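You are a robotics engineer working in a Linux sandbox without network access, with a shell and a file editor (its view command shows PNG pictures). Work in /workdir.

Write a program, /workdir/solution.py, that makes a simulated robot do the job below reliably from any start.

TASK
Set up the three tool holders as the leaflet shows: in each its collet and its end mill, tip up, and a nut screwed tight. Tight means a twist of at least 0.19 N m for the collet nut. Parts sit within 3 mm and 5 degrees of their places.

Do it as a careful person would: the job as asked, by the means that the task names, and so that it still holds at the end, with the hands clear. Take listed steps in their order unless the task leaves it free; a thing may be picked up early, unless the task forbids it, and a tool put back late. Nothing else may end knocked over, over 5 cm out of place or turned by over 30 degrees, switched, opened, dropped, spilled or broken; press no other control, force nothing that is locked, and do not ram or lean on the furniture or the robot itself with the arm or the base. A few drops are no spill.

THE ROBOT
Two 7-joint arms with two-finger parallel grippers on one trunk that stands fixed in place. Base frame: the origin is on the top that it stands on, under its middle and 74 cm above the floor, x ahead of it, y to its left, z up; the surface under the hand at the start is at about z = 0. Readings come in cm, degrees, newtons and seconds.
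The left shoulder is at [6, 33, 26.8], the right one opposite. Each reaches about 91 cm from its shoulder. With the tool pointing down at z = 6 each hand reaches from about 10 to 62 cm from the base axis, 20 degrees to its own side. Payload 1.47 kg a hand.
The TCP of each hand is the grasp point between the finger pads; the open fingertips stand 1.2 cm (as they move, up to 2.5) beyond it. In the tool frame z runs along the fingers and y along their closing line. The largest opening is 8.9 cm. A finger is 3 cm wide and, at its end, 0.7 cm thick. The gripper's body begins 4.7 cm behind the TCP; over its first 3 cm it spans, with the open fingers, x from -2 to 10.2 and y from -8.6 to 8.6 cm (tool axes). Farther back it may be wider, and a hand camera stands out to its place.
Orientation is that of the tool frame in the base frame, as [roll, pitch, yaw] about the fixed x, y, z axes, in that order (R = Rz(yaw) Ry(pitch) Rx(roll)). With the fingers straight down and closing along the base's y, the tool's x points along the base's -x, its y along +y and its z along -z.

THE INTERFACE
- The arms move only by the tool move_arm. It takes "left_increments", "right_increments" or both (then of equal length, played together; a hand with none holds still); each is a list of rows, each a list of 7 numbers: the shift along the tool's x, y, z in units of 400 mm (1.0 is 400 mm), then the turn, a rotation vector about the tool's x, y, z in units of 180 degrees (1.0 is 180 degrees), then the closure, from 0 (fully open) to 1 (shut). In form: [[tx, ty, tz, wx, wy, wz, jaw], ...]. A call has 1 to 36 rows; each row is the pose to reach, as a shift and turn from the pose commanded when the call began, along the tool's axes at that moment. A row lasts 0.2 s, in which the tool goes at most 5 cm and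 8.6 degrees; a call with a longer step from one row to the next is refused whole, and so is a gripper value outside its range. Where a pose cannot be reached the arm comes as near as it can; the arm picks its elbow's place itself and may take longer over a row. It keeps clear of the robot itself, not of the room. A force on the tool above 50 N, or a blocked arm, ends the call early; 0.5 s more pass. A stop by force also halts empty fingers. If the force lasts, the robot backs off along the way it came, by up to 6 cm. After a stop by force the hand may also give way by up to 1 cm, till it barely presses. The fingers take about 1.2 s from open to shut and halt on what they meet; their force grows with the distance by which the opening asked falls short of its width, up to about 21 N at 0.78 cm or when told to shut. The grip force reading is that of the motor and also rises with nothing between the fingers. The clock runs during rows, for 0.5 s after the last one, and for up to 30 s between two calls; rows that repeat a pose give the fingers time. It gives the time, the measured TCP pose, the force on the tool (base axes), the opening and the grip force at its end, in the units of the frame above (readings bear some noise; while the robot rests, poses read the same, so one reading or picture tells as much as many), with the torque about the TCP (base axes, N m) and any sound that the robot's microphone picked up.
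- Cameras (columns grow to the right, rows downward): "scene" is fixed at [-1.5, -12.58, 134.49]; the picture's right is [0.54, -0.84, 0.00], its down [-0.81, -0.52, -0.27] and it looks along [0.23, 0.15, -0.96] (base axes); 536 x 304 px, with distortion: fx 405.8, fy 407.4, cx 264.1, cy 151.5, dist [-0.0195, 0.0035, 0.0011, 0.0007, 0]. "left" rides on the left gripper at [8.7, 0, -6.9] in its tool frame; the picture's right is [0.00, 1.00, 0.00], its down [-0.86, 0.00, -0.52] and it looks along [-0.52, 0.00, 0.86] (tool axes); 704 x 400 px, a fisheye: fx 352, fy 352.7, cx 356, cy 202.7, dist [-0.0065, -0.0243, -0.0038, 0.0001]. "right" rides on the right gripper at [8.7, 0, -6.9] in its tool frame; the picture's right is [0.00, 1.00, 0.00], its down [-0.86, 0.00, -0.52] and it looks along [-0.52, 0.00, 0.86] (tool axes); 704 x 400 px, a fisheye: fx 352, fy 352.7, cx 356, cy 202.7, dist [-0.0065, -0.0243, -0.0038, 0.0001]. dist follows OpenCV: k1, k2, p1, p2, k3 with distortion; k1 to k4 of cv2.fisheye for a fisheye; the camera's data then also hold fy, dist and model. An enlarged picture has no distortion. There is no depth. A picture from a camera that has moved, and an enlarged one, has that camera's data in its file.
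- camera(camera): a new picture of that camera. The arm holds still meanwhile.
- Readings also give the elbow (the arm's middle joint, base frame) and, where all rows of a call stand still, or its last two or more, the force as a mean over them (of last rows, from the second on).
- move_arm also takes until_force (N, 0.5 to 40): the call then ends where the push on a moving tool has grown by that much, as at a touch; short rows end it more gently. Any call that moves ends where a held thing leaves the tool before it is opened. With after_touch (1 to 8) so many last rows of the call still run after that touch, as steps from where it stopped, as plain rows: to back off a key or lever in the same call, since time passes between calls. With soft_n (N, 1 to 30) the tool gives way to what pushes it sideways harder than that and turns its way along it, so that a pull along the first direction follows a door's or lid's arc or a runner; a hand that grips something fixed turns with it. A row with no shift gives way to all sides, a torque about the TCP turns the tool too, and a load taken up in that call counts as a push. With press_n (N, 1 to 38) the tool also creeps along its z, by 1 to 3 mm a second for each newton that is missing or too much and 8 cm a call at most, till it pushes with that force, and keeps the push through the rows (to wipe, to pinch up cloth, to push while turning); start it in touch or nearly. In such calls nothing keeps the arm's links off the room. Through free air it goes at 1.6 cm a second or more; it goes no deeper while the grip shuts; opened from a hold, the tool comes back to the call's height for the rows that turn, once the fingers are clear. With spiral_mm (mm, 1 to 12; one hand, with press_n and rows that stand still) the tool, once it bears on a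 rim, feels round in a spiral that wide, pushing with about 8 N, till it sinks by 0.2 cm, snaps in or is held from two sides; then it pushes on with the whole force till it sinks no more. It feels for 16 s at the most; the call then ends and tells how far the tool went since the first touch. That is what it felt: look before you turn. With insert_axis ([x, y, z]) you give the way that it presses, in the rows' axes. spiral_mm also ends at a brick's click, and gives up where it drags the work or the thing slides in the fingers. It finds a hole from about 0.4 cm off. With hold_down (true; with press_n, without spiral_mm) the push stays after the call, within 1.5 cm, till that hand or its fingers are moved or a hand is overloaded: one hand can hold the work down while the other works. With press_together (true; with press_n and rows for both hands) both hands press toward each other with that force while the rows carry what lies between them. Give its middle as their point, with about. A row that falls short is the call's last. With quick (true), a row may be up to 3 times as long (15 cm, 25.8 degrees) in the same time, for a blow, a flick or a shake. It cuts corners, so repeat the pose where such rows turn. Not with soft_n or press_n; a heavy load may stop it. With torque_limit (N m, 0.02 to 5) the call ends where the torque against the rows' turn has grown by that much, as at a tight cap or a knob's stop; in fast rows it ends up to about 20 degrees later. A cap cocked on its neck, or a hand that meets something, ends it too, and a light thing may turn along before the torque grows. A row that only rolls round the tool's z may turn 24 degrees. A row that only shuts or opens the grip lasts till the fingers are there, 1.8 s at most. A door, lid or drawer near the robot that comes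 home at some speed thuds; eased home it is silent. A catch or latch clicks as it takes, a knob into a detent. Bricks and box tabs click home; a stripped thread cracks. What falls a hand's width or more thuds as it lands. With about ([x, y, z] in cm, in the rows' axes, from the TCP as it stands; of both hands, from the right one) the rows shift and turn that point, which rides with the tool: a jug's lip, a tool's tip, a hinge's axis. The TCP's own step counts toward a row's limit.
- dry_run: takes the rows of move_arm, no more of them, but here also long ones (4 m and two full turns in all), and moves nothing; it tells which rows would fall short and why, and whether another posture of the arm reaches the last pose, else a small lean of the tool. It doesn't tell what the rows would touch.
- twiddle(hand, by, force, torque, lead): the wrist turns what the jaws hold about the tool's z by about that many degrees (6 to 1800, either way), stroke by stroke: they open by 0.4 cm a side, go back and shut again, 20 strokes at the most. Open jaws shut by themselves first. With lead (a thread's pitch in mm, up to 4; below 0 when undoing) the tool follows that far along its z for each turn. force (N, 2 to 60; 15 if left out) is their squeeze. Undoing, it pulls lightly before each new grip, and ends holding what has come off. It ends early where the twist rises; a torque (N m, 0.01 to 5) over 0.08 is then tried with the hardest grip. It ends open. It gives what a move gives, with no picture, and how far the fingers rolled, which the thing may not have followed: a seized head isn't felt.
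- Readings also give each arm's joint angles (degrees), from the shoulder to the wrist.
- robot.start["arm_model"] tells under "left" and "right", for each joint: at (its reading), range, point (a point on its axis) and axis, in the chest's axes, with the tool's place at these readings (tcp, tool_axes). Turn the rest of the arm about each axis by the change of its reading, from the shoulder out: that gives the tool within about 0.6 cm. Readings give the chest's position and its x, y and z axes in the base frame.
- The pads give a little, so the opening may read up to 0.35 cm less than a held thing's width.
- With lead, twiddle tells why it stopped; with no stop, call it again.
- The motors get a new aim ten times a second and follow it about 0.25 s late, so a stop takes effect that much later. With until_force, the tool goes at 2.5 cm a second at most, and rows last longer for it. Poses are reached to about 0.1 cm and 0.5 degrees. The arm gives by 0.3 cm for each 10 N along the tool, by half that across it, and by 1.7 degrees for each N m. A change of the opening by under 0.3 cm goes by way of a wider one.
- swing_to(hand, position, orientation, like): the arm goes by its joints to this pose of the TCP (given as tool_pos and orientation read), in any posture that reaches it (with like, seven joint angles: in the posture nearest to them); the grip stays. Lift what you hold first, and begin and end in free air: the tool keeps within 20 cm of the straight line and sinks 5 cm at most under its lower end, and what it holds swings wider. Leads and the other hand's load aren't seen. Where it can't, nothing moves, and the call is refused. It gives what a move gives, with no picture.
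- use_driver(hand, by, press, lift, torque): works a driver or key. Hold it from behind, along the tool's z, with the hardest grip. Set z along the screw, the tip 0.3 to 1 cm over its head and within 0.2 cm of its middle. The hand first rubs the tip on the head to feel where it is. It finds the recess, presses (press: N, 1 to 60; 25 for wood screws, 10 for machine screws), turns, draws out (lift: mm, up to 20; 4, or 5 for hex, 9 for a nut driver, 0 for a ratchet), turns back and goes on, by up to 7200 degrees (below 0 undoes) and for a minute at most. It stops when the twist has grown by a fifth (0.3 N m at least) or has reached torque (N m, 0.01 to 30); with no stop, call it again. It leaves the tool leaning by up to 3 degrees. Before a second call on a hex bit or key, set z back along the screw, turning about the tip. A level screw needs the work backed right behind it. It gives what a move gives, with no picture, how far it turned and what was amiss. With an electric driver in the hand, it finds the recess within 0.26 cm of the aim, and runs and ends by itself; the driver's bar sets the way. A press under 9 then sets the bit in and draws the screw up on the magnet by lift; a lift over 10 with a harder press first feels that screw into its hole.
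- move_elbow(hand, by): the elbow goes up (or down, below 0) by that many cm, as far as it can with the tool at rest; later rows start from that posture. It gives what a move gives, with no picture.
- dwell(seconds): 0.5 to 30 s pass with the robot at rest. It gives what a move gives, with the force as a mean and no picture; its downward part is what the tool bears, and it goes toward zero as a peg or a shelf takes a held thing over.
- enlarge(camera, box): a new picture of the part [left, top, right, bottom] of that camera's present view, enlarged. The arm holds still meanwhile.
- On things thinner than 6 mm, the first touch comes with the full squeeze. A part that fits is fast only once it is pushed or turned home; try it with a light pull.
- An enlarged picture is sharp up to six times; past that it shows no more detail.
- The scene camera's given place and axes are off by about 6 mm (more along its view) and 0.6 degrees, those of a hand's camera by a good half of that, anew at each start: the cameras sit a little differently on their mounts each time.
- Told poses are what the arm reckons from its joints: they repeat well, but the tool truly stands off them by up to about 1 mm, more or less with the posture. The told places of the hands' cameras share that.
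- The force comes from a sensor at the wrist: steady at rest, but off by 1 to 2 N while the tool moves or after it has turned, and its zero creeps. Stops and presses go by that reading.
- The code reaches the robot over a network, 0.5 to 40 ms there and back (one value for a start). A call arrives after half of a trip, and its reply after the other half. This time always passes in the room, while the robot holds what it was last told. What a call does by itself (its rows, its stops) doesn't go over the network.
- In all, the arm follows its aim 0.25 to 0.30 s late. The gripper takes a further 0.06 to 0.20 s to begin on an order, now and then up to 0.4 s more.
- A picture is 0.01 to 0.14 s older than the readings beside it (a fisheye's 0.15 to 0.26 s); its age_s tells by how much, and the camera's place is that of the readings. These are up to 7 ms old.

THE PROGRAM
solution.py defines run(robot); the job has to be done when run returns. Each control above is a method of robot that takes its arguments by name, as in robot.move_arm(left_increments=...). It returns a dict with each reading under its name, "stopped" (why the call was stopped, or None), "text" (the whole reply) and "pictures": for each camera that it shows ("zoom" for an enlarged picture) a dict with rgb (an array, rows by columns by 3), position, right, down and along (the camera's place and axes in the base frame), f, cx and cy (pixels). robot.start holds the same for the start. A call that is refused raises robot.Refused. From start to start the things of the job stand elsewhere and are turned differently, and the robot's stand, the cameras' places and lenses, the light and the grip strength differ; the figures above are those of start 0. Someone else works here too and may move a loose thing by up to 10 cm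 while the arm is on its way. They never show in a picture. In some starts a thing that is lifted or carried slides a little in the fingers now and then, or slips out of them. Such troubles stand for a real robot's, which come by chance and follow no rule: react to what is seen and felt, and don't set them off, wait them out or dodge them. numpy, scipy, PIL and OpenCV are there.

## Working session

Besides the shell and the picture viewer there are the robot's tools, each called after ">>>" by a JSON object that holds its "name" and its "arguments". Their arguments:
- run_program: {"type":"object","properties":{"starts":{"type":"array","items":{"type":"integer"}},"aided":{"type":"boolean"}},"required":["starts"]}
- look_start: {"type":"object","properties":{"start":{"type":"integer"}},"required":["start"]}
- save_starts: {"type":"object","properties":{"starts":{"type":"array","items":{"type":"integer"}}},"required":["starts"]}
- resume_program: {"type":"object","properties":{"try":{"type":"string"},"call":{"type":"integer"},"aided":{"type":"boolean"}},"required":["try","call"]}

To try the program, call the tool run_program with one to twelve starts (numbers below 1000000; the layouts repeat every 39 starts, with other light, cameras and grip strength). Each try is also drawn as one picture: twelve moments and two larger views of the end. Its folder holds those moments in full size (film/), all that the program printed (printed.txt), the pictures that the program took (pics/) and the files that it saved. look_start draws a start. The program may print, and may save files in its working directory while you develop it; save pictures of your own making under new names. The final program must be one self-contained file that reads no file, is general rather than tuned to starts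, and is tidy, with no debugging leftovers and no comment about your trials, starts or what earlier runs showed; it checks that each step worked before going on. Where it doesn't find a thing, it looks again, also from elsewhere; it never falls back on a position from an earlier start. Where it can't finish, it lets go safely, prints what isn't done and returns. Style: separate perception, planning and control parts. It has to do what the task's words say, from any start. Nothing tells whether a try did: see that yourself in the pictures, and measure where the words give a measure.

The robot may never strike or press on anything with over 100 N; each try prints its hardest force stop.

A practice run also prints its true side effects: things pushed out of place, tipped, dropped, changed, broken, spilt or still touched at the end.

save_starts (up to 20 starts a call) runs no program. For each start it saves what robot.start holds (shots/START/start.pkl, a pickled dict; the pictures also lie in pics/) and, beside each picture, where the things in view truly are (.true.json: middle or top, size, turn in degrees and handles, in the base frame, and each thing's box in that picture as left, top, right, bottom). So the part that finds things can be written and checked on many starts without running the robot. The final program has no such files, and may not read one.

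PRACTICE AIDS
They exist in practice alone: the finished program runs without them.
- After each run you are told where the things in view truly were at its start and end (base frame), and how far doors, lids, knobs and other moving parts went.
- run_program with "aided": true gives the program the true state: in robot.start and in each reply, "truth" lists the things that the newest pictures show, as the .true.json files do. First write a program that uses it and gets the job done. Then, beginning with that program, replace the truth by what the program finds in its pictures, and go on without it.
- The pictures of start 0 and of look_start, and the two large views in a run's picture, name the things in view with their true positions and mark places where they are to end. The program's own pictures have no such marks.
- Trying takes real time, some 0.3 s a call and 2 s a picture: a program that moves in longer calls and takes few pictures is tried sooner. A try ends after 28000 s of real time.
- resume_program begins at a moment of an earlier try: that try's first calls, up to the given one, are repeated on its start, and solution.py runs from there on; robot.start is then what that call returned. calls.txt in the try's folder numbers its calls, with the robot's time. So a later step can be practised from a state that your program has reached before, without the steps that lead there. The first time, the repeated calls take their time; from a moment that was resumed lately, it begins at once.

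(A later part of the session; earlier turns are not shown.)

```bash
cd /workdir && wc -l src/*.py && cat build.sh && cat src/a_geo.py src/b_dims.py src/c_fit.py
```

```text
   127 src/a_geo.py
   199 src/b_dims.py
   177 src/c_fit.py
   270 src/d_parts.py
   219 src/e_scene.py
   214 src/f_arm.py
   301 src/g_plan.py
   137 src/h_hand.py
   253 src/i_crew.py
   322 src/j_job.py
  2219 total
cd /workdir; cat src/*.py tmp/dbg.py "$@" > solution.py; (cd /tmp && python -c "import sys; sys.path.insert(0,'/workdir'); import solution"); date
import itertools
import math
from contextlib import suppress
from dataclasses import dataclass, field, replace
from functools import cached_property

import cv2
import numpy as np
from scipy.optimize import least_squares
from scipy.spatial.transform import Rotation

# ======================================================================================
# Geometry (centimetres; base frame unless a name says otherwise)
# ======================================================================================

UP = np.array([0.0, 0.0, 1.0])


def unit(v):
    v = np.asarray(v, float)
    return v / np.maximum(np.linalg.norm(v, axis=-1, keepdims=True), 1e-12)


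def turn(rotation_vector):
    return Rotation.from_rotvec(rotation_vector).as_matrix()


def rotation(axes):
    """The true rotation nearest to axes (columns) that were read with some rounding."""
    return Rotation.from_matrix(axes).as_matrix()


def pointing_down(yaw, pitch=0.0):
    """A tool's rotation. At yaw 0 its camera is on the robot's side; a pitch below 0 raises the camera."""
    return turn(UP * math.radians(yaw)) @ turn([0, -math.radians(pitch), 0]) @ np.diag([-1.0, 1.0, -1.0])


def heading(degrees):
    """The level unit vector with this bearing."""
    return np.array([math.cos(math.radians(degrees)), math.sin(math.radians(degrees)), 0.0])


def bearing(v):
    return math.degrees(math.atan2(v[1], v[0]))


def angle_between(a, b):
    return math.degrees(math.acos(np.clip(unit(a) @ unit(b), -1.0, 1.0)))


def is_among(point, others):
    return any(np.linalg.norm(point - other) < 2.0 for other in others)


def circle(radius, z, count):
    angles = np.arange(count) * 2 * math.pi / count
    return np.stack([radius * np.cos(angles), radius * np.sin(angles), np.full(count, float(z))], 1)


def level_shifts(reach, step):
    """Level shifts on a grid, out to this distance."""
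    ticks = np.arange(-round(reach / step), round(reach / step) + 1) * step
    return np.array([(x, y, 0.0) for x in ticks for y in ticks if math.hypot(x, y) <= reach + step / 2])


@dataclass(frozen=True)
class Pose:
    """A rigid frame. A round part has its origin in the middle of its foot, z along its axis."""
    p: np.ndarray
    R: np.ndarray = field(default_factory=lambda: np.eye(3))

    @staticmethod
    def along(origin, axis):
        """The frame with this z whose y is level."""
        aside = unit(np.cross(UP, axis)) if math.hypot(axis[0], axis[1]) > 1e-6 else np.array([0.0, 1.0, 0.0])
        return Pose(np.asarray(origin, float), np.stack([np.cross(aside, unit(axis)), aside, unit(axis)], 1))

    @staticmethod
    def level(origin, yaw):
        return Pose(np.asarray(origin, float), turn(UP * math.radians(yaw)))

    @property
    def yaw(self):
        return bearing(self.R[:, 0])

    @property
    def axis(self):
        return self.R[:, 2]

    @property
    def tilt(self):
        return angle_between(self.axis, UP)

    def __mul__(self, other):
        return Pose(self.p + self.R @ other.p, self.R @ other.R)

    def inverse(self):
        return Pose(-self.R.T @ self.p, self.R.T)

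    def apply(self, points):
        return np.asarray(points, float) @ self.R.T + self.p

    def at(self, height):
        """The point that far along the frame's z."""
        return self.p + height * self.axis

    def shifted(self, by):
        return Pose(self.p + by, self.R)

    def nudged(self, change):
        """Shifted by change[:3] and turned by change[3:], both in the frame's own axes."""
        return self * Pose(np.asarray(change[:3], float), turn(change[3:6]))

    def change_to(self, other):
        """The change for which nudged gives the other pose."""
        step = self.inverse() * other
        return np.r_[step.p, Rotation.from_matrix(step.R).as_rotvec()]


def carried(pose, old, new):
    """Where the pose ends up if it rides along with a round part that goes from old to new without spinning."""
    swing = Rotation.align_vectors([new.axis], [old.axis])[0].as_matrix()
    return Pose(new.p + swing @ (pose.p - old.p), swing @ pose.R)


def stacked(poses):
    return np.array([pose.p for pose in poses]), np.array([pose.R for pose in poses])


class Box:
    """A box between two corners of its own frame."""

    def __init__(self, low, high):
        self.low, self.high = np.array(low, float), np.array(high, float)

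    def hides(self, points, eye):
        """Which points (in the box's frame) it hides from the eye."""
        with np.errstate(divide="ignore", invalid="ignore"):
            a, b = (self.low - eye) / (points - eye), (self.high - eye) / (points - eye)
        enter, leave = np.minimum(a, b).max(-1), np.maximum(a, b).min(-1)
        return (enter < leave) & (enter < 1.0) & (leave > 0.0)


class Shape:
    """A body of revolution: its section as (radius, height) corners, and the edges that show."""

    def __init__(self, section, rings, sides):
        self.section, self.rings, self.sides = np.array(section, float), rings, sides
        self.radius, self.height = self.section.max(0)
        cells = np.zeros((int(self.height * 50) + 9, int(self.radius * 50) + 9), np.uint8)
        cv2.fillPoly(cells, [np.round(self.section * 50 + 4).astype(np.int32)], 1)
        cells[:, :4] = cells[:, 4:5]
        self._solid = cv2.erode(cells, np.ones((3, 3), np.uint8)) > 0

    def span(self, axis):
        """How far the body reaches down and up from its origin when its axis points that way."""
        aside, along = self.section[:, 0] * math.hypot(axis[0], axis[1]), self.section[:, 1] * axis[2]
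        return (along - aside).min(), (along + aside).max()

    def hides(self, points, eye):
        """Which points (in the shape's frame) the body hides from the eye."""
        rays = unit(eye - points)
        reach = math.hypot(2 * self.radius, self.height)
        start = np.maximum((([0, 0, self.height / 2] - points) * rays).sum(1) - reach / 2, 0.0)
        steps = start[:, None] + np.linspace(0.04, 1.0, 40) ** 2 * reach + 0.02
        probe = points[:, None] + rays[:, None] * steps[..., None]
        row = np.clip(np.round(probe[..., 2] * 50 + 4), 0, self._solid.shape[0] - 1)
        column = np.clip(np.round(np.hypot(probe[..., 0], probe[..., 1]) * 50 + 4), 0, self._solid.shape[1] - 1)
        return self._solid[row.astype(int), column.astype(int)].any(1)

    def edges(self, eye, spacing):
        """Points and tangents (in the shape's frame) of the edges seen from the eye."""
        points, tangents = [], []
        for r, z in self.rings:
            points.append(circle(r, z, max(16, int(2 * math.pi * r / spacing))))
            tangents.append(np.cross(UP, points[-1]) / r)
        distance, facing = math.hypot(eye[0], eye[1]), math.atan2(eye[1], eye[0])
        for (r0, z0), (r1, z1) in self.sides:
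            cosine = (r0 + (r1 - r0) / (z1 - z0) * (eye[2] - z0)) / max(distance, 1e-6)
            if abs(cosine) < 0.97:
                count = max(2, int(abs(z1 - z0) / spacing))
                for phi in (facing + math.acos(cosine), facing - math.acos(cosine)):
                    a, b = (np.array([r * math.cos(phi), r * math.sin(phi), z]) for r, z in ((r0, z0), (r1, z1)))
                    points.append(a + (b - a) * ((np.arange(count) + 0.5) / count)[:, None])
                    tangents.append(np.tile(unit(b - a), (count, 1)))
        points, tangents = np.concatenate(points), np.concatenate(tangents)
        seen = ~self.hides(points, eye)
        return points[seen], tangents[seen]


@dataclass(frozen=True)
class Solid:
    """An upright obstacle: a box with rounded corners, from the bench up to its top."""
    centre: np.ndarray
    top: float
    half: tuple = (0.0, 0.0)
    radius: float = 0.0
    yaw: float = 0.0

    def outside(self, points):
        """Level distance from the footprint; below 0 inside it."""
        dx = np.abs((points - self.centre) @ heading(self.yaw)) - self.half[0]
        dy = np.abs((points - self.centre) @ heading(self.yaw + 90)) - self.half[1]
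        return np.hypot(np.maximum(dx, 0), np.maximum(dy, 0)) + np.minimum(np.maximum(dx, dy), 0) - self.radius

    def distance(self, points):
        level, above = self.outside(points), points[..., 2] - self.top
        return np.hypot(np.maximum(level, 0), np.maximum(above, 0)) + np.minimum(np.maximum(level, above), 0)


@dataclass(frozen=True)
class Backdrop:
    """Whatever stands along the back of the bench: it begins at x = front(y) and leans back as it rises."""
    y: tuple = (-80.0, 80.0)
    front: tuple = (44.0, 44.0)
    lean: float = 0.45
    top: float = 27.0

    def distance(self, points):
        ahead = np.interp(points[..., 1], self.y, self.front) + self.lean * points[..., 2] - points[..., 0]
        return np.maximum(ahead / math.hypot(1, self.lean), points[..., 2] - self.top)


# ======================================================================================
# What is known beforehand: the make of the hand and of the things of the job
# ======================================================================================

CAMERA_MOUNT = Pose(np.array([8.666, 0.0, -6.885]), rotation([[0, -0.856, -0.517], [1, 0, 0], [0, -0.517, 0.856]]))
FULL_OPENING = 8.88


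def fingertip(width):
    """How far the fingertips stand beyond the TCP; they ride on a 5.5 cm parallel linkage."""
    return math.sqrt(5.5 ** 2 - (width / 2 - 0.893) ** 2) - 3.0


def finger_boxes(width):
    """Pads, their backs and the knuckles, in the tool frame."""
    tip, boxes = fingertip(width) + 0.06, []
    for half, inner, outer, back, front in ((1.66, -0.06, 0.76, 4.1, 0.0), (0.96, 0.7, 1.4, 4.3, 0.7),
                                            (1.56, 0.45, 2.15, 5.7, 4.0)):
        for side in (-1, 1):
            y = sorted([side * (width / 2 + inner), side * (width / 2 + outer)])
            boxes.append(Box([-half, y[0], tip - back], [half, y[1], tip - front]))
    return boxes


@dataclass(frozen=True, eq=False)
class Kind:
    """A sort of part. Heights are along its axis from its foot; seat and mouth are above the block's top."""
    sort: str
    size: str
    shape: Shape
    barrel: tuple   # the straight stretch that the fingers can hold
    seat: float     # where its foot ends up
    mouth: float    # where its foot enters the holder's stack

    @property
    def name(self):
        return f"{self.size} {self.sort}".strip()


def collet_shape(bore):
    return Shape(
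        [(bore, 0), (1.2, 0), (1.5, 0.7), (1.5, 3.5), (1.2, 4.1), (bore + 0.1, 4.1), (bore, 4.0)],
        rings=[(1.2, 4.1), (bore + 0.1, 4.1), (bore, 4.0), (1.5, 3.5), (1.51, 3.4), (1.51, 3.05), (1.5, 0.7),
               (1.2, 0), (bore, 0)],
        sides=[((1.5, 0.75), (1.5, 3.0)), ((1.5, 3.5), (1.2, 4.1)), ((1.2, 0), (1.5, 0.7))])


def mill_shape(radius, length):
    return Shape([(0, 0), (radius - 0.15, 0), (radius, 0.2), (radius, length), (0, length)],
                 rings=[(radius, 0.2), (radius, FLUTES_BEGIN)], sides=[((radius, 0.3), (radius, FLUTES_BEGIN))])


def socket_shape(radius):
    """The socket for an end mill on its board."""
    outer, inner = radius + 0.48, radius + 0.11
    return Shape([(inner, 0), (outer, 0), (outer, 2.62), (inner, 2.62)],
                 rings=[(outer, 0.05), (outer, 2.62), (inner, 2.64)], sides=[((outer, 0.1), (outer, 2.5))])


def joined(a, b):
    return Shape([*a.section, a.section[0], *b.section, b.section[0]], a.rings + b.rings, a.sides + b.sides)


SIZES = ("small", "medium", "large")
MILL_SIZES = dict(small=(0.4, 7.5), medium=(0.6, 8.3), large=(0.8, 9.2))
FLUTES_BEGIN = 4.7
COLLETS = {size: Kind("collet", size, collet_shape(radius + 0.015), (0.7, 3.5), 2.9, 5.9)
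           for size, (radius, _) in MILL_SIZES.items()}
MILLS = {size: Kind("end mill", size, mill_shape(radius, length), (0.2, length - 0.4), 2.9, 7.0)
         for size, (radius, length) in MILL_SIZES.items()}
SOCKETS = {size: socket_shape(radius) for size, (radius, _) in MILL_SIZES.items()}
FULL_SOCKETS = {size: joined(SOCKETS[size], MILLS[size].shape) for size in SIZES}
NUT = Kind("nut", "", Shape(
    [(2.05, 0), (2.45, 0), (2.49, 0.05), (2.49, 1.65), (2.14, 2.26), (1.226, 2.26), (1.55, 1.7), (2.05, 1.7)],
    rings=[(1.226, 2.26), (2.14, 2.26), (2.45, 0.02), (2.05, 0)],
    sides=[((2.49, 0.1), (2.49, 1.6)), ((2.48, 1.66), (2.14, 2.26))]), (0.05, 1.65), 4.75, 5.9)
NUT_ON_THREAD, THREAD_PITCH_MM = 5.37, 1.5
HOLDER = Shape(
    [(0, 0), (3.0, 0), (3.15, 0.3), (3.15, 1.7), (3.05, 1.8), (2.1, 1.8), (2.1, 3.75), (1.96, 3.8), (1.96, 5.79),
     (1.853, 5.9), (1.625, 5.9), (1.52, 5.79), (1.52, 2.7), (0, 2.7)],
    rings=[(3.708, 0.02), (3.24, 0.02), (3.15, 1.7), (3.05, 1.8), (1.853, 5.9), (1.625, 5.9), (1.52, 5.78)],
    sides=[((1.96, 4.0), (1.96, 5.7))])


def steps(size):
    """What goes into the holder of this size, in the leaflet's order."""
    return [COLLETS[size], MILLS[size], NUT]


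BLOCK_TOP, BLOCK_HALF = 7.4, (13.0, 9.0)
BLOCK = Box([-13.0, -9.0, -BLOCK_TOP], [13.0, 9.0, -0.1])
HOLDER_SITES = np.array([[8.4, -4.3, 0], [-8.4, -4.3, 0], [0, 4.95, 0]])
CLAMP_SCREWS_OUT = 1.1   # they stand out of the block's -y side
BOARD_TOP, BOARD_HALF = 0.8, (11.0, 8.0)
BOARD_LABEL = np.array([[-10.9, -5.2, 0], [-9.5, -5.2, 0], [-9.5, 5.2, 0], [-10.9, 5.2, 0]])
SOCKET_SITES = dict(small=(-6.6, 3.0, 0), medium=(0.4, 0.0, 0), large=(7.4, -3.0, 0))
PEGS = [((x, -4.2, 0), radius, 1.8) for x, radius in ((-6.6, 0.4), (0.4, 0.6), (7.4, 0.8))] \
    + [((x, 4.2, 0), 1.95, 1.5) for x in (-6.6, 0.4, 7.4)]   # place, radius, top

# Tints are log(red / green) and log(blue / green).
WOOD, TEAL, BLUE, OTHER, UNSEEN = range(5)
SURFACE_TINTS = np.array([[0.28, -0.39], [-0.37, 0.04], [-0.23, 0.24]])
SIZE_TINTS = dict(small=(0.22, -0.6), medium=(0.17, 0.26), large=(0.02, -0.02))


# ======================================================================================
# Perception: fitting round parts to the edges in enlarged pictures
# ======================================================================================

class Lens:
    """A fisheye, or the plain lens of an enlarged picture."""

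    def __init__(self, picture):
        self.f = np.array([picture["f"], picture.get("fy", picture["f"])], float)
        self.centre = np.array([picture["cx"], picture["cy"]], float)
        self.size = np.array(np.shape(picture["rgb"])[1::-1])
        self.bend = np.r_[picture["dist"][::-1], 1.0] if picture.get("model") == "fisheye" else None

    def pixels(self, local):
        if self.bend is None:
            return self.centre + self.f * local[..., :2] / np.maximum(local[..., 2:], 1e-3)
        aside = np.linalg.norm(local[..., :2], axis=-1, keepdims=True) + 1e-9
        angle = np.minimum(np.arctan2(aside, local[..., 2:]), 1.45)
        return self.centre + self.f * local[..., :2] / aside * angle * np.polyval(self.bend, angle ** 2)

    def covers(self, pixels, border):
        return ((pixels > border) & (pixels < self.size - border)).all(-1)


class View:
    """A picture of a hand's camera, with the camera's frame as told and as calibrated."""

    def __init__(self, picture, mount_error=np.zeros(6), jaw_width=None):
        self.rgb = np.asarray(picture["rgb"], np.float32)
        self.lens = Lens(picture)
        axes = np.stack([picture["right"], picture["down"], picture["along"]], 1)
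        self.told = Pose(np.array(picture["position"], float), rotation(axes))
        self.camera = self.told.nudged(mount_error)
        self.tool = self.told * CAMERA_MOUNT.inverse()
        self.jaw_width = jaw_width
        self.smooth = cv2.GaussianBlur(self.rgb, (0, 0), 0.8)
        self._directions = {}

    def project(self, points, camera=None):
        return self.lens.pixels((camera or self.camera).inverse().apply(points))

    def scale(self, point):
        """Pixels for each centimetre at that point."""
        return self.lens.f[0] / max((point - self.camera.p) @ self.camera.axis, 1.0)

    def shows(self, points, in_front=(), border=3):
        """Which points are in the picture, behind neither the hand's fingers nor a (body, pose) in front."""
        seen = self.lens.covers(self.project(points), border)
        for body, pose in in_front:
            seen &= ~body.hides(pose.inverse().apply(points), pose.inverse().apply(self.camera.p))
        if self.jaw_width is not None:
            to_tool = self.tool.inverse()
            local, eye = to_tool.apply(points), to_tool.apply(self.camera.p)
            for box in finger_boxes(self.jaw_width):
                seen &= ~box.hides(local, eye)
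        return seen

    def colours(self, pixels, image=None):
        pixels = np.asarray(pixels, np.float32)
        flat = pixels.reshape(-1, 1, 2) if pixels.ndim < 3 else pixels
        image = self.smooth if image is None else image
        values = cv2.remap(image, flat, None, cv2.INTER_LINEAR, borderMode=cv2.BORDER_REPLICATE)
        return values.reshape(pixels.shape[:-1] + image.shape[2:])

    def tint(self, points):
        """The usual tint at these points."""
        logs = np.log(self.colours(self.project(points)) + 4)
        return np.median(logs[:, [0, 2]] - logs[:, 1:2], axis=0)

    @cached_property
    def surfaces(self):
        """What each pixel shows: WOOD, TEAL, BLUE or OTHER. The bench sets the white balance."""
        logs = np.log(self.smooth + 4)
        tints, light = logs[..., [0, 2]] - logs[..., 1:2], logs[..., 1]
        woody = np.linalg.norm(tints - SURFACE_TINTS[WOOD], axis=-1) < 0.2
        if woody.mean() > 0.03:
            tints = tints - np.median(tints[woody], axis=0) + SURFACE_TINTS[WOOD]
        light = light - np.median(light[woody] if woody.mean() > 0.03 else light)
        depth = np.clip(tints @ SURFACE_TINTS.T / (SURFACE_TINTS ** 2).sum(1), 0.72, 1.6)
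        misfit = np.linalg.norm(tints[..., None, :] - depth[..., None] * SURFACE_TINTS, axis=-1)
        labels = np.where(misfit.min(-1) < 0.09, misfit.argmin(-1), OTHER)
        labels[(labels == WOOD) & ((light < -0.62) | (light > 0.5))] = OTHER
        return labels.astype(np.uint8)

    def surfaces_at(self, points, in_front=()):
        """The surface seen toward each point, or UNSEEN."""
        pixels = np.clip(np.round(self.project(points)), 0, self.lens.size - 1).astype(int)
        flat = points.reshape(-1, 3)
        seen = self.shows(flat, in_front) & (unit(flat - self.camera.p) @ self.camera.axis > 0.48)
        return np.where(seen.reshape(points.shape[:-1]), self.surfaces[pixels[..., 1], pixels[..., 0]], UNSEEN)

    def directions(self, blur):
        """At each pixel, cosine and sine of twice the edge normal's angle, fading where no edge is."""
        if blur not in self._directions:
            image = cv2.GaussianBlur(np.log(self.rgb + 25.0), (0, 0), max(0.9, blur / 2))
            gx, gy = (cv2.Sobel(image, -1, *order, scale=0.125) for order in ((1, 0), (0, 1)))
            xx, yy, xy = (gx * gx).sum(2), (gy * gy).sum(2), (gx * gy).sum(2)
            floor = (0.03 / max(0.9, blur / 2)) ** 2
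            field_ = np.dstack([xx - yy, 2 * xy]) / (xx + yy + floor)[..., None]
            self._directions[blur] = cv2.GaussianBlur(field_, (0, 0), blur * 0.7)
        return self._directions[blur]


def edge_samples(view, camera, shape, pose, spacing, in_front=()):
    """The shape's visible edge points: in its own frame, as pixels, and their normals in the picture."""
    local, tangents = shape.edges(pose.inverse().apply(camera.p), spacing)
    points = pose.apply(local)
    seen = view.shows(points, in_front)
    local, points, tangents = local[seen], points[seen], tangents[seen] @ pose.R.T
    pixels = view.project(points, camera)
    along = unit(view.project(points + 0.01 * tangents, camera) - pixels)
    return local, pixels, along[:, ::-1] * [1, -1]


def edge_offsets(view, pixels, normals, reach):
    """Signed distance along each normal to the likeliest edge within reach pixels; NaN where none is."""
    steps = np.arange(-math.ceil(reach) - 2, math.ceil(reach) + 3, dtype=float)
    line = pixels[:, None] + steps[:, None] * normals[:, None]
    aside = 1.5 * (normals[:, ::-1] * [1, -1])[:, None]
    profile = sum(view.colours(line + k * aside) for k in (-1, 0, 1)) / 3
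    slope = np.linalg.norm(profile[:, 2:] - profile[:, :-2], axis=2) / 2
    left, middle, right = slope[:, :-2], slope[:, 1:-1], slope[:, 2:]
    contrast = middle / (profile[:, 2:-2].mean(2) + 40.0)
    peak = (middle >= left) & (middle > right) & (contrast > 0.014)
    worth = np.where(peak, np.minimum(contrast, 0.06) * np.exp(-(steps[2:-2] / reach) ** 2), 0.0)
    rows, best = np.arange(len(pixels)), worth.argmax(1)
    a, b, c = left[rows, best], middle[rows, best], right[rows, best]
    offsets = steps[2:-2][best] + 0.5 * (a - c) / np.minimum(a - 2 * b + c, -1e-6)
    return np.where(worth[rows, best] > 0, offsets, np.nan)


def on_edges(view, pixels, normals, blur):
    """For each pixel, 1 where an edge with that normal runs through it, 0 where none does, below 0 where one crosses."""
    wanted = np.stack([normals[:, 0] ** 2 - normals[:, 1] ** 2, 2 * normals.prod(1)], 1)
    return (view.colours(pixels, view.directions(blur)) * wanted).sum(-1)


def search_shifts(views, shape, pose, shifts, blur_cm, in_front=()):
    """How well the shape lies on edges for each shift of the pose (1 is everywhere, 0 is chance)."""
    total, count = np.zeros(len(shifts)), 0
    for view in views:
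        local, _, normals = edge_samples(view, view.camera, shape, pose, 0.3, in_front)
        if len(local) > 8:
            blur = float(2 ** round(math.log2(max(1.0, blur_cm * view.scale(pose.p)))))
            pixels = view.project(pose.apply(local) + shifts[:, None])
            total += np.maximum(on_edges(view, pixels, normals, blur), -0.1).sum(1)
            count += len(local)
    return total / max(count, 1)


def fit_edges(layout, leeway, reaches, in_front=()):
    """Fits numbers x (near 0, within leeway) so that each (view, camera, shape, pose) in layout(x) lies on edges."""
    leeway = np.asarray(leeway, float)
    x = np.zeros(len(leeway))
    for reach in reaches:
        now = layout(x)
        varied = [layout(x + 1e-4 * step) for step in np.eye(len(x))]
        slopes, offsets = [], []
        for k, (view, camera, shape, pose) in enumerate(now):
            local, pixels, normals = edge_samples(view, camera, shape, pose, 0.12, in_front)
            if len(local):
                offsets.append(edge_offsets(view, pixels, normals, reach))
                moved = [view.project(other[k][3].apply(local), other[k][1]) for other in varied]
                slopes.append(np.stack([((m - pixels) * normals).sum(1) / 1e-4 for m in moved], 1))
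        if not offsets:
            break
        slopes, offsets = np.concatenate(slopes), np.concatenate(offsets)
        found = np.isfinite(offsets)
        slopes, offsets, step = slopes[found], offsets[found], np.zeros(len(x))
        for softness in np.geomspace(reach, max(0.6, reach / 4), 5):
            weights = 0.1 / (1 + ((offsets - slopes @ step) / softness) ** 2) ** 2
            normal = slopes.T @ (slopes * weights[:, None]) + np.diag(leeway ** -2)
            step = np.linalg.solve(normal, slopes.T @ (weights * offsets) - x / leeway ** 2)
        x = x + step
    return x
```

```bash
cd /workdir && cat src/d_parts.py src/e_scene.py
```

```text
# ======================================================================================
# Perception: parts and holders
# ======================================================================================

SURE_MATCH, FAIR_MATCH = 0.62, 0.42


@dataclass(frozen=True, eq=False)
class Part:
    """A part as it was seen. Match tells how well its edges fitted (1 is everywhere, 0 is chance)."""
    kind: Kind
    pose: Pose
    match: float
    in_socket: bool = False

    @property
    def shape(self):
        return FULL_SOCKETS[self.kind.size] if self.in_socket else self.kind.shape

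    @property
    def middle(self):
        return self.pose.at(self.kind.shape.height / 2)


def reversed_pose(part):
    """The pose of a part that lies in the same place the other way round."""
    return Pose.along(part.pose.at(part.kind.shape.height), -part.pose.axis)


def match(views, shape, pose, in_front=()):
    return float(search_shifts(views, shape, pose, np.zeros((1, 3)), 0.0, in_front)[0])


def best_shift(views, shape, pose, shifts, blur_cm, in_front=()):
    """The best of the shifted poses, and its score."""
    scores = search_shifts(views, shape, pose, shifts, blur_cm, in_front)
    return pose.shifted(shifts[scores.argmax()]), float(scores.max())


def refine(views, shape, pose, leeway, in_front=(), reach_cm=0.12, axes=np.eye(3)):
    """The pose that fits the edges best. Leeway: cm along the three axes, then degrees about the body's x and y."""
    def placed(x):
        turned = pose.R @ turn([x[3], x[4], 0])
        return Pose(pose.at(shape.height / 2) + axes @ x[:3] - turned[:, 2] * shape.height / 2, turned)

    reaches = np.geomspace(max(4.0, reach_cm * views[-1].scale(pose.p)), 2, 6)
    return placed(fit_edges(lambda x: [(view, view.camera, shape, placed(x)) for view in views],
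                            np.r_[leeway[:3], np.radians(leeway[3:])], reaches, in_front))


def locate(views, shape, guess, reach, tilt_leeway, in_front):
    """Finds a body within reach of where it is expected. Returns its pose and its match."""
    step = max(0.06, reach / 14)
    shifts = np.concatenate([level_shifts(reach, step) + k * UP * min(reach / 3, 0.3) for k in (-1, 0, 1)])
    pose, _ = best_shift(views, shape, guess, shifts, step / 2, in_front)
    pose = refine(views, shape, pose, (0.3, 0.3, 0.3, tilt_leeway, tilt_leeway), in_front, 1.5 * step)
    return pose, match(views, shape, pose, in_front)


def locate_held(view, kind, expected):
    """Finds a part between the fingers, where it may have slid or turned. Returns it in the tool frame, and its match."""
    tool, best, best_match = view.tool, expected, -1.0
    across = 0.005 if kind.sort == "end mill" else 0.15   # an end mill is too thin to show its distance
    for reach, tilts in ((0.2, [0]), (2.0, range(-24, 25, 4))):
        shifts = level_shifts(reach, 0.07)[:, [0, 2, 1]]
        shifts = (shifts[shifts[:, 0] == 0] if kind.sort == "end mill" else shifts) @ tool.R.T
        pivot = Pose(np.array([0, 0, fingertip(2 * kind.shape.radius) - 1.0]))
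        guesses = [best_shift([view], kind.shape, tool * pivot.nudged([0, 0, 0, 0, math.radians(tilt), 0]) * pivot.inverse() * expected,
                              shifts, 0.04) for tilt in tilts]
        for pose, _ in sorted(guesses, key=lambda guess: -guess[1])[:3]:
            pose = refine([view], kind.shape, pose, (across, 0.05, 0.3, 0.5, 2.0), reach_cm=0.08, axes=tool.R)
            if match([view], kind.shape, pose) > best_match + 0.03:
                best, best_match = tool.inverse() * pose, match([view], kind.shape, pose)
        if best_match > SURE_MATCH:
            break
    return best, best_match


def settled(views, shape, pose, floor, in_front):
    """The pose fitted once more, flat on the floor, if the body seems to stand or lie so."""
    lowest, lies = pose.p[2] + shape.span(pose.axis)[0], abs(pose.tilt - 90) < 5
    floor = 0.0 if floor == BOARD_TOP and lowest < floor / 2 and not lies else floor
    if not -1.5 < lowest - floor < (0.6 if lies else 0.35) or not (lies or abs(pose.axis[2]) > 0.999):
        return pose
    axis = unit(pose.axis * ([1, 1, 0] if lies else UP))
    flat = refine(views, shape, resting(views[0], shape, axis, pose.at(shape.height / 2), floor),
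                  (0.2, 0.2, 0.02, 5.0 if lies else 0.1, 0.1), in_front)
    return flat if match(views, shape, flat, in_front) > match(views, shape, pose, in_front) - 0.08 else pose


def locate_loose(view, part, reach, floor, in_front):
    """Finds a part again within reach of where it was."""
    tilt_leeway = 0.3 if part.in_socket else 2 if part.kind.sort == "end mill" else 6
    pose, _ = locate([view], part.shape, part.pose, reach, tilt_leeway, in_front)
    pose = settled([view], part.shape, pose, floor, in_front)
    return replace(part, pose=pose, match=match([view], part.shape, pose, in_front))


def shines_through(view, shape, pose, behind, in_front):
    """How plainly the edges of the bodies behind show where this body would cover them: 1 as elsewhere, 0 not at all."""
    eye, covered, elsewhere = pose.inverse().apply(view.camera.p), [], []
    for body, at in behind:
        others = [other for other in [*behind, *in_front] if other[0] is not body]
        local, pixels, normals = edge_samples(view, view.camera, body, at, 0.04, others)
        if len(local):
            strength, hidden = on_edges(view, pixels, normals, 1.0), shape.hides((pose.inverse() * at).apply(local), eye)
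            covered.extend(strength[hidden])
            elsewhere.extend(strength[~hidden])
    return np.mean(covered) / max(np.mean(elsewhere), 0.2) if covered and elsewhere else 1.0


def has_mill(view, size, foot, behind):
    """Whether the end mill of this size stands at this foot pose, in front of the bodies behind."""
    return shines_through(view, MILLS[size].shape, foot, behind, []) < 0.45


def locate_fitted(view, kind, stack, in_front):
    """The part of this kind as it sits in or on a holder's stack; None if it is not there."""
    holder, half = stack[0][1], kind.shape.height / 2
    if kind.sort == "end mill":
        foot = holder.shifted(kind.seat * UP)
        return Part(kind, foot, 1.0) if has_mill(view, kind.size, foot, stack) else None
    best, best_evidence, in_front = None, 0.33, [*stack, *in_front]
    for axes, lowest, aside in (([UP], kind.seat, 0.0), (leaning(10, 8) + leaning(22, 10), kind.mouth - 0.7, 0.5),
                                (leaning(40, 12) + leaning(65, 16) + leaning(90, 18) + [-UP], kind.mouth - 1.2, 1.6)):
        step = 0.035 + aside / 14
        shifts = (np.arange(-0.35, 0.36, step)[:, None, None] * UP + level_shifts(aside, 1.5 * step)).reshape(-1, 3)
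        guesses = [best_shift([view], kind.shape, Pose.along(holder.at(height + half) - half * axis, axis), shifts, step / 2, in_front)
                   for axis in axes for height in np.arange(lowest, kind.mouth + 1.5, 0.7)]
        for pose, _ in sorted(guesses, key=lambda guess: -guess[1])[:6]:
            slack = 0.02 + min(aside, 1.0) / 3
            pose = refine([view], kind.shape, pose, (slack, slack, 0.2, 75 * slack, 75 * slack), in_front)
            part = Part(kind, pose, match([view], kind.shape, pose, in_front))
            evidence = part.match - 0.5 * shines_through(view, kind.shape, pose, stack, [])
            if evidence > best_evidence:
                best, best_evidence = part, evidence
        if best_evidence > 0.48:
            break
    return best


def is_seated(part, holder):
    rest = NUT_ON_THREAD if part.kind is NUT else part.kind.seat
    return part.pose.p[2] - holder.p[2] < rest + 0.22 and part.pose.tilt < 4


def holder_size(view, holder, in_front):
    """How badly the ring round a holder fits the colour of each size."""
    ring = holder.apply(circle(3.48, 0.02, 120))
    return size_misfit(view, ring[view.shows(ring, [(HOLDER, holder), *in_front])])


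def calibrate(views, rough):
    """The error of a camera's mounting and the true pose of a holder, from views of it with the hand turned."""
    seen = np.array([view.camera.inverse().apply([pose.p, pose.at(6)]) for view, pose in zip(views, rough)])
    leeway = np.array([0.3] * 3 + [0.006] * 3 + [5.0, 5.0, 0.05])
    start = np.r_[np.zeros(6), rough[0].p[:2], BLOCK_TOP]

    def misfit(x):
        placed = np.array([view.told.nudged(x[:6]).apply(points) for view, points in zip(views, seen)])
        return np.r_[(placed - [x[6:], x[6:] + 6 * UP]).ravel() / 0.02, (x - start) / leeway]

    start = least_squares(misfit, start).x
    x = start + fit_edges(lambda x: [(view, view.told.nudged((start + x)[:6]), HOLDER, Pose((start + x)[6:])) for view in views],
                          leeway, (8, 5, 3, 2, 2))
    return x[:6], Pose(x[6:])


def size_misfit(view, points):
    """How far the tint at these points is from the colour of each size."""
    tint = view.tint(points)
    return {size: float(np.linalg.norm(tint - SIZE_TINTS[size])) for size in SIZES}


def which_collet(views, pose, in_front=()):
    """Tells a collet's size by its bore and by the colour of its band."""
    worth = {size: match(views, COLLETS[size].shape, pose, in_front) for size in SIZES}
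    band = pose.apply(circle(1.52, 3.22, 90))
    for view in views:
        seen = view.shows(band, in_front) & ((unit(view.camera.p - band) * unit(band - pose.at(3.22))).sum(1) > 0.25)
        if seen.sum() > 8:
            for size, misfit in size_misfit(view, band[seen]).items():
                worth[size] -= 0.3 * misfit / len(views)
    return COLLETS[max(worth, key=worth.get)]


def leaning(degrees, count):
    return list(circle(math.sin(math.radians(degrees)), math.cos(math.radians(degrees)), count))


def resting(view, shape, axis, spot, floor):
    """The pose of a body that rests on the floor with this axis, its middle in line with the spot."""
    below, _ = shape.span(axis)
    z = floor - below + axis[2] * shape.height / 2
    middle = spot + (view.camera.p - spot) * (z - spot[2]) / (view.camera.p[2] - spot[2])
    return Pose.along(middle - axis * shape.height / 2, axis)


def outline(view, shape, pose):
    """The corners of the body's outline in the picture."""
    points = np.concatenate([circle(r, z, 24) for r, z in shape.section])
    return cv2.convexHull(view.project(pose.apply(points)).astype(np.float32))[:, 0]


@dataclass(frozen=True)
class Glimpse:
    """A close view of a spot, with the wide view from the same place and the pixels that are strange in that."""
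    close: View
    wide: View
    strange: np.ndarray

    def stands_out(self, shape, pose, shifts):
        """For each shift, how much more of the outline's inside than of its surround is strange."""
        wide, corners = self.wide, outline(self.wide, shape, pose)
        ring = np.r_[corners, corners[:1]]
        length = np.r_[0, np.cumsum(np.linalg.norm(np.diff(ring, axis=0), axis=1))]
        ring = np.stack([np.interp(np.linspace(0, length[-1], 28, endpoint=False), length, v) for v in ring.T], 1)
        outward = unit(np.roll(ring, -1, 0) - np.roll(ring, 1, 0))[:, ::-1] * [1, -1] * wide.scale(pose.p)
        outward *= np.sign((outward * (ring - ring.mean(0))).sum())
        middle = pose.at(shape.height / 2)
        moves = (wide.project(middle + shifts) - wide.project(middle))[:, None]
        inside, outside = (wide.colours(ring + k * outward + moves, self.strange).mean(1)
                           for k in (-0.4 * min(1, shape.radius), 0.5))
        return inside - outside

    def evidence(self, part, in_front):
        """How much speaks for the part being there; 1 is ample."""
        shape, pose = part.shape, part.pose
        points = pose.apply(shape.edges(pose.inverse().apply(self.close.camera.p), 0.3)[0])
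        in_sight = self.close.shows(points, in_front).sum() / max(len(points), 1)
        return match([self.close], shape, pose, in_front) * min(1.0, in_sight / 0.7) \
            + 0.5 * self.stands_out(shape, pose, np.zeros((1, 3)))[0]


STANDING = [[UP, -UP], leaning(15, 8)]
ANY_WAY = STANDING + [leaning(90, 24) + leaning(32, 10) + leaning(50, 14) + leaning(163, 8),
                      leaning(72, 22) + leaning(108, 22) + leaning(126, 14)]


def recognise(glimpses, spot, floor, kinds, tiers, in_front):
    """The part of one of the kinds that best explains the glimpses of a spot, and the evidence for it.

    Tiers are the lists of axes to try, one after the other.
    """
    def polished(kind, pose):
        pose = refine(views, kind.shape, pose, (0.5, 0.5, 0.4, 12, 12), in_front, 0.25 * len(views))
        kind = which_collet(views, pose, in_front) if kind.sort == "collet" else kind
        pose = refine(views, kind.shape, pose, (0.3, 0.3, 0.4, 6, 6), in_front)
        pose = settled(views, kind.shape, pose, floor, in_front)
        part = Part(kind, pose, match(views, kind.shape, pose, in_front))
        each = [glimpse.evidence(part, in_front) for glimpse in glimpses]
        return part, (min(each) + np.mean(each)) / 2

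    views, found = [glimpse.close for glimpse in glimpses], []
    unlike = list({kind.size * (kind.sort != "collet") + kind.sort: kind for kind in kinds}.values())
    for axes in tiers:
        guesses = []
        for kind, axis in itertools.product(kinds if len(axes) == 2 else unlike, axes):
            shifts = level_shifts(max(2.4, 0.4 * kind.shape.height), 0.13 * len(views) ** 0.5)
            pose = resting(views[0], kind.shape, axis, spot, floor)
            worth = search_shifts(views, kind.shape, pose, shifts, 0.07 * len(views), in_front) \
                + 0.5 * np.mean([glimpse.stands_out(kind.shape, pose, shifts) for glimpse in glimpses], axis=0)
            guesses.append((worth.max(), kind, pose.shifted(shifts[worth.argmax()])))
        found += [polished(kind, pose) for _, kind, pose in sorted(guesses, key=lambda guess: -guess[0])[:5]]
        best, evidence = max(found, key=lambda entry: entry[1])
        if evidence > 1.0:
            break
    return max((best, evidence), polished(best.kind, reversed_pose(best)), key=lambda entry: entry[1])


# ======================================================================================
# Perception: the bench as a whole
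# ======================================================================================

CELL = 0.25
PLAN = np.stack(np.meshgrid(np.arange(-4, 72, CELL), np.arange(-62, 62, CELL), [0.0]), -1)[:, :, 0]
UNSURVEYED = Solid(np.array([35.0, 0, 0]), 20.0, (20.0, 60.0))


def disc(diameter):
    return cv2.getStructuringElement(cv2.MORPH_ELLIPSE, (int(diameter / CELL) | 1,) * 2)


def find_rectangle(views, z, half, surface, against, taken=None):
    """The level rectangle of this size that shows the surface, as a pose, and its score (1 at the best).

    What lies far out, where cloths and the leaflet are kept, counts for less.
    """
    labels = np.array([view.surfaces_at(PLAN + z * UP) for view in views])
    pro, contra = (labels == surface).sum(0), np.isin(labels, against).sum(0)
    shown = (pro / np.maximum(pro + contra, 1)).astype(np.float32)
    if taken is not None:
        shown[taken.outside(PLAN) < 0.5] = 0
    evidence = np.dstack([shown - (contra / np.maximum(pro + contra, 1)).astype(np.float32), shown])
    evidence[..., 0] *= np.interp(PLAN[..., 0], [48, 70], [1.0, 0.5])
    side, middle = int(math.hypot(*PLAN.shape[:2])), np.array(PLAN.shape[1::-1]) / 2
    size = tuple(int(2 * h / CELL) | 1 for h in half)

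    def best_at(yaw):
        warp = cv2.getRotationMatrix2D(tuple(middle), yaw, 1.0)
        warp[:, 2] += side / 2 - middle
        turned = cv2.warpAffine(evidence, warp, (side, side))
        inside = cv2.boxFilter(turned, -1, size, normalize=False)
        around = cv2.boxFilter(turned[..., 1], -1, (size[0] + 12, size[1] + 12), normalize=False) - inside[..., 1]
        _, score, _, at = cv2.minMaxLoc(cv2.GaussianBlur(inside[..., 0] - around, (0, 0), 2))
        place = PLAN[0, 0, :2] + CELL * (cv2.invertAffineTransform(warp) @ [*at, 1])
        return score / (size[0] * size[1]), yaw, Pose.level([*place, z], yaw)

    _, rough, _ = max((best_at(yaw) for yaw in range(0, 180, 6)), key=lambda found: found[0])
    score, _, pose = max((best_at(rough + by) for by in np.arange(-4, 4.1, 1)), key=lambda found: found[0])
    return pose, score


def right_way_round(views, pose, marks):
    """The pose or its half turn: the one that has more white at the marks."""
    def whiteness(points):
        return np.mean([0.0] + [value for view in views
                                for value in view.colours(view.project(points)).min(1)[view.shows(points)]])
    return max((pose, Pose.level(pose.p, pose.yaw + 180)), key=lambda way: whiteness(way.apply(marks)))


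def find_block(views):
    """The setting block's top, or None."""
    pose, score = find_rectangle(views, BLOCK_TOP, BLOCK_HALF, TEAL, [WOOD, BLUE])
    marks = np.concatenate([site + circle(2.0, 1.0, 12) for site in HOLDER_SITES])
    return right_way_round(views, pose, marks) if score > 0.3 else None


def block_from_holders(holders, rough):
    """The block's pose that puts its sites on the holders."""
    places = np.array([holder.p for holder in holders])
    sites = HOLDER_SITES[[np.linalg.norm(rough.apply(HOLDER_SITES) - place, axis=1).argmin() for place in places]]
    a, b = (np.dot(points - points.mean(0), [1, 1j, 0]) for points in (sites, places))
    turned = Pose.level(np.zeros(3), math.degrees(np.angle(np.vdot(a, b))))
    return turned.shifted(np.r_[(places.mean(0) - turned.apply(sites.mean(0)))[:2], BLOCK_TOP])


def find_boards(views):
    """The collet board and the end mill board, which is the one with sockets; None for one that is not seen."""
    def sockets_on(board):
        view = min(views, key=lambda view: np.linalg.norm(view.camera.p - board.p))
        return np.mean([best_shift([view], SOCKETS[size], Pose(board.apply(site)), level_shifts(1.2, 0.15), 0.1)[1]
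                        for size, site in SOCKET_SITES.items()])

    boards, taken = [], None
    for _ in range(2):
        pose, score = find_rectangle(views, BOARD_TOP, BOARD_HALF, BLUE, [WOOD], taken)
        if score > 0.45:
            boards.append(right_way_round(views, pose, BOARD_LABEL.mean(0) + level_shifts(4, 0.4) * [0.15, 1, 0]))
            taken = Solid(pose.p, BOARD_TOP, BOARD_HALF, yaw=pose.yaw)
    boards.sort(key=sockets_on)
    return ([None] * (len(boards) == 1 and sockets_on(boards[0]) > 0.28) + boards + [None, None])[:2]


@dataclass(frozen=True)
class Spot:
    """A place where something strange shows: how surely so, and how far from the backdrop."""
    point: np.ndarray
    sure: float
    margin: float


class Bench:
    """What is known of the things on the bench, and of what is in each holder."""

    def __init__(self, bases):
        self.bases = bases
        self.block = self.collet_board = self.mill_board = None
        self.holders, self.sockets, self.fitted = {}, {}, {size: [] for size in SIZES}
        self.parts, self.out_of_socket, self.backdrop = [], set(), Backdrop()
        self.bare = np.zeros(PLAN.shape[:2], bool)

    def loose(self, kind):
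        return [part for part in self.parts if part.kind is kind]

    def note(self, part):
        """Adds a part, in place of whatever was believed to be there, or to be this part."""
        self.parts = [old for old in self.parts if np.linalg.norm(old.middle - part.middle) > 1.8
                      and (old.kind is not part.kind or old.kind is NUT)] + [part]
        if part.in_socket:
            self.sockets[part.kind.size] = part.pose.p

    def place_sockets(self):
        """Puts the sockets at their sites on the board, except those that were measured near there."""
        for size, site in SOCKET_SITES.items() if self.mill_board else ():
            if not is_among(self.mill_board.apply(site), self.sockets.values()):
                self.sockets[size] = self.mill_board.apply(site)

    def forget(self, part):
        self.parts = [old for old in self.parts if old is not part]

    def footprints(self):
        """The block and the boards."""
        things = (self.block, BLOCK_HALF), (self.collet_board, BOARD_HALF), (self.mill_board, BOARD_HALF)
        return [Solid(pose.p, pose.p[2], half, yaw=pose.yaw) for pose, half in things if pose]

    def floor(self, point):
        return max([0.0] + [solid.top for solid in self.footprints() if solid.outside(point) < 0])

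    def stack(self, size):
        """A holder and what it holds, as (shape, pose)."""
        holder = self.holders[size]
        return [(HOLDER, holder)] + [(kind.shape, holder.shifted(kind.seat * UP)) for kind in self.fitted[size]]

    def in_front(self, *but):
        """What may hide something else, as (body, pose); except the parts and holders (by size) that are named."""
        bodies = [(BLOCK, self.block)] + [(part.shape, part.pose) for part in self.parts if part not in but]
        return bodies + [body for size in self.holders if size not in but for body in self.stack(size)]

    def stack_top(self, size):
        return max(pose.p[2] + shape.height for shape, pose in self.stack(size))

    def solids(self, *but):
        """Everything on the bench, except the parts and the tops of the holders (by size) that are named."""
        if not self.holders:
            return [UNSURVEYED]
        solids = [replace(solid, top=solid.top - 0.22) for solid in self.footprints()]   # fingers may graze these tops
        solids += [Solid(base, 1.4, radius=6.4) for base in self.bases]
        if self.block:
            screws = self.block.apply([0, -BLOCK_HALF[1], 0])
            solids.append(Solid(screws, BLOCK_TOP - 1.5, (10.5, CLAMP_SCREWS_OUT), yaw=self.block.yaw))
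        if self.collet_board:
            solids += [Solid(self.collet_board.apply(at), top, radius=radius) for at, radius, top in PEGS]
        solids += [Solid(at, 3.45, radius=SOCKETS[size].radius) for size, at in self.sockets.items()]
        for size, holder in self.holders.items():
            solids.append(Solid(holder.p, BLOCK_TOP + 1.8, radius=HOLDER.radius))
            if size not in but:
                solids.append(Solid(holder.p, BLOCK_TOP + HOLDER.height, radius=2.1))
                solids += [Solid(holder.p, pose.p[2] + shape.height, radius=max(shape.radius, 1.5))
                           for shape, pose in self.stack(size)[1:]]
        for part in self.parts:
            if part not in but:
                shape, axis = part.kind.shape, part.pose.axis
                solids.append(Solid(part.middle, part.pose.p[2] + shape.span(axis)[1],
                                    (math.hypot(axis[0], axis[1]) * shape.height * 0.35, 0.0), shape.radius, bearing(axis)))
        return solids

    def note_bare(self, view):
        wood = (view.surfaces_at(PLAN) == WOOD).astype(np.uint8)
        self.bare |= cv2.morphologyEx(wood, cv2.MORPH_OPEN, disc(1.3)) > 0

    def find_backdrop(self):
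        """Takes whatever is large, far out and not bare bench for the backdrop."""
        taken = ~self.bare & (PLAN[..., 0] > 30)
        for solid in self.footprints():
            taken &= solid.outside(PLAN) > 1.5
        taken = cv2.morphologyEx(taken.astype(np.uint8), cv2.MORPH_OPEN, disc(7)) > 0
        taken[:, -1] = True
        front, y = PLAN[0, taken.argmax(1), 0], PLAN[:, 0, 1]
        front = (front + 2.5 * np.maximum(np.abs(y[:, None] - y) - 2.0, 0)).min(1)
        self.backdrop = Backdrop(y, front)

    def strange(self, wide):
        """The pixels (1 or 0) that show neither a plain surface nor anything known."""
        bodies = [(part.shape, part.pose) for part in self.parts]
        bodies += [body for size in self.holders for body in self.stack(size)]
        bodies += [(SOCKETS[size], Pose(at)) for size, at in self.sockets.items()]
        corners = [holder.apply(circle(3.8, 0, 24)) for holder in self.holders.values()]
        corners += [board.apply(BOARD_LABEL) for board in (self.collet_board, self.mill_board) if board]
        hulls = [outline(wide, shape, pose) for shape, pose in bodies]
        hulls += [cv2.convexHull(wide.project(points).astype(np.float32))[:, 0] for points in corners]
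        known = np.zeros(wide.rgb.shape[:2], np.uint8)
        rim = self.block.apply(np.array([[1, 1, 0], [-1, 1, 0], [-1, -1, 0], [1, -1, 0]]) * [*BLOCK_HALF, 0])
        for a, b in zip(rim, np.roll(rim, -1, 0)):
            if np.cross(b - a, UP) @ (wide.camera.p - a) > 0:
                edge = np.linspace(a, b, 8)
                cv2.fillPoly(known, [np.round(wide.project(np.r_[edge, edge[::-1] * [1, 1, 0]])).astype(np.int32)], 1)
        for hull in hulls:
            cv2.fillConvexPoly(known, np.round(hull).astype(np.int32), 1)
        return ((wide.surfaces == OTHER) & (cv2.dilate(known, np.ones((7, 7), np.uint8)) == 0)).astype(np.float32)

    def spots(self, wide, strange):
        """The places where something small and strange lies, the surest first."""
        level = PLAN + 2 * UP
        unseen, strange = wide.surfaces_at(level) == UNSEEN, wide.colours(wide.project(level), strange) > 0.5
        large = cv2.morphologyEx((unseen | strange).astype(np.uint8), cv2.MORPH_OPEN, disc(7.5))
        strange &= ~unseen & (cv2.dilate(large, disc(0.6)) == 0)
        strange = cv2.morphologyEx(strange.astype(np.uint8), cv2.MORPH_OPEN, disc(0.6))
        sure = cv2.GaussianBlur(strange.astype(np.float32), (0, 0), 1.1 / CELL)
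        spots = []
        for row, column in np.argwhere((sure > 0.15) & (sure == cv2.dilate(sure, disc(4.5)))):
            point = level[row, column]
            raised = point + (wide.camera.p - point) * (BLOCK_TOP - 1) / (wide.camera.p[2] - 2)
            point = raised if self.floor(raised) == BLOCK_TOP else point
            if point[0] > 4 and min(np.linalg.norm(point - foot) for foot in [np.zeros(3), *self.bases]) > 8:
                spots.append(Spot(point, float(sure[row, column]), float(self.backdrop.distance(point))))
        return sorted(spots, key=lambda spot: -spot.sure)
```

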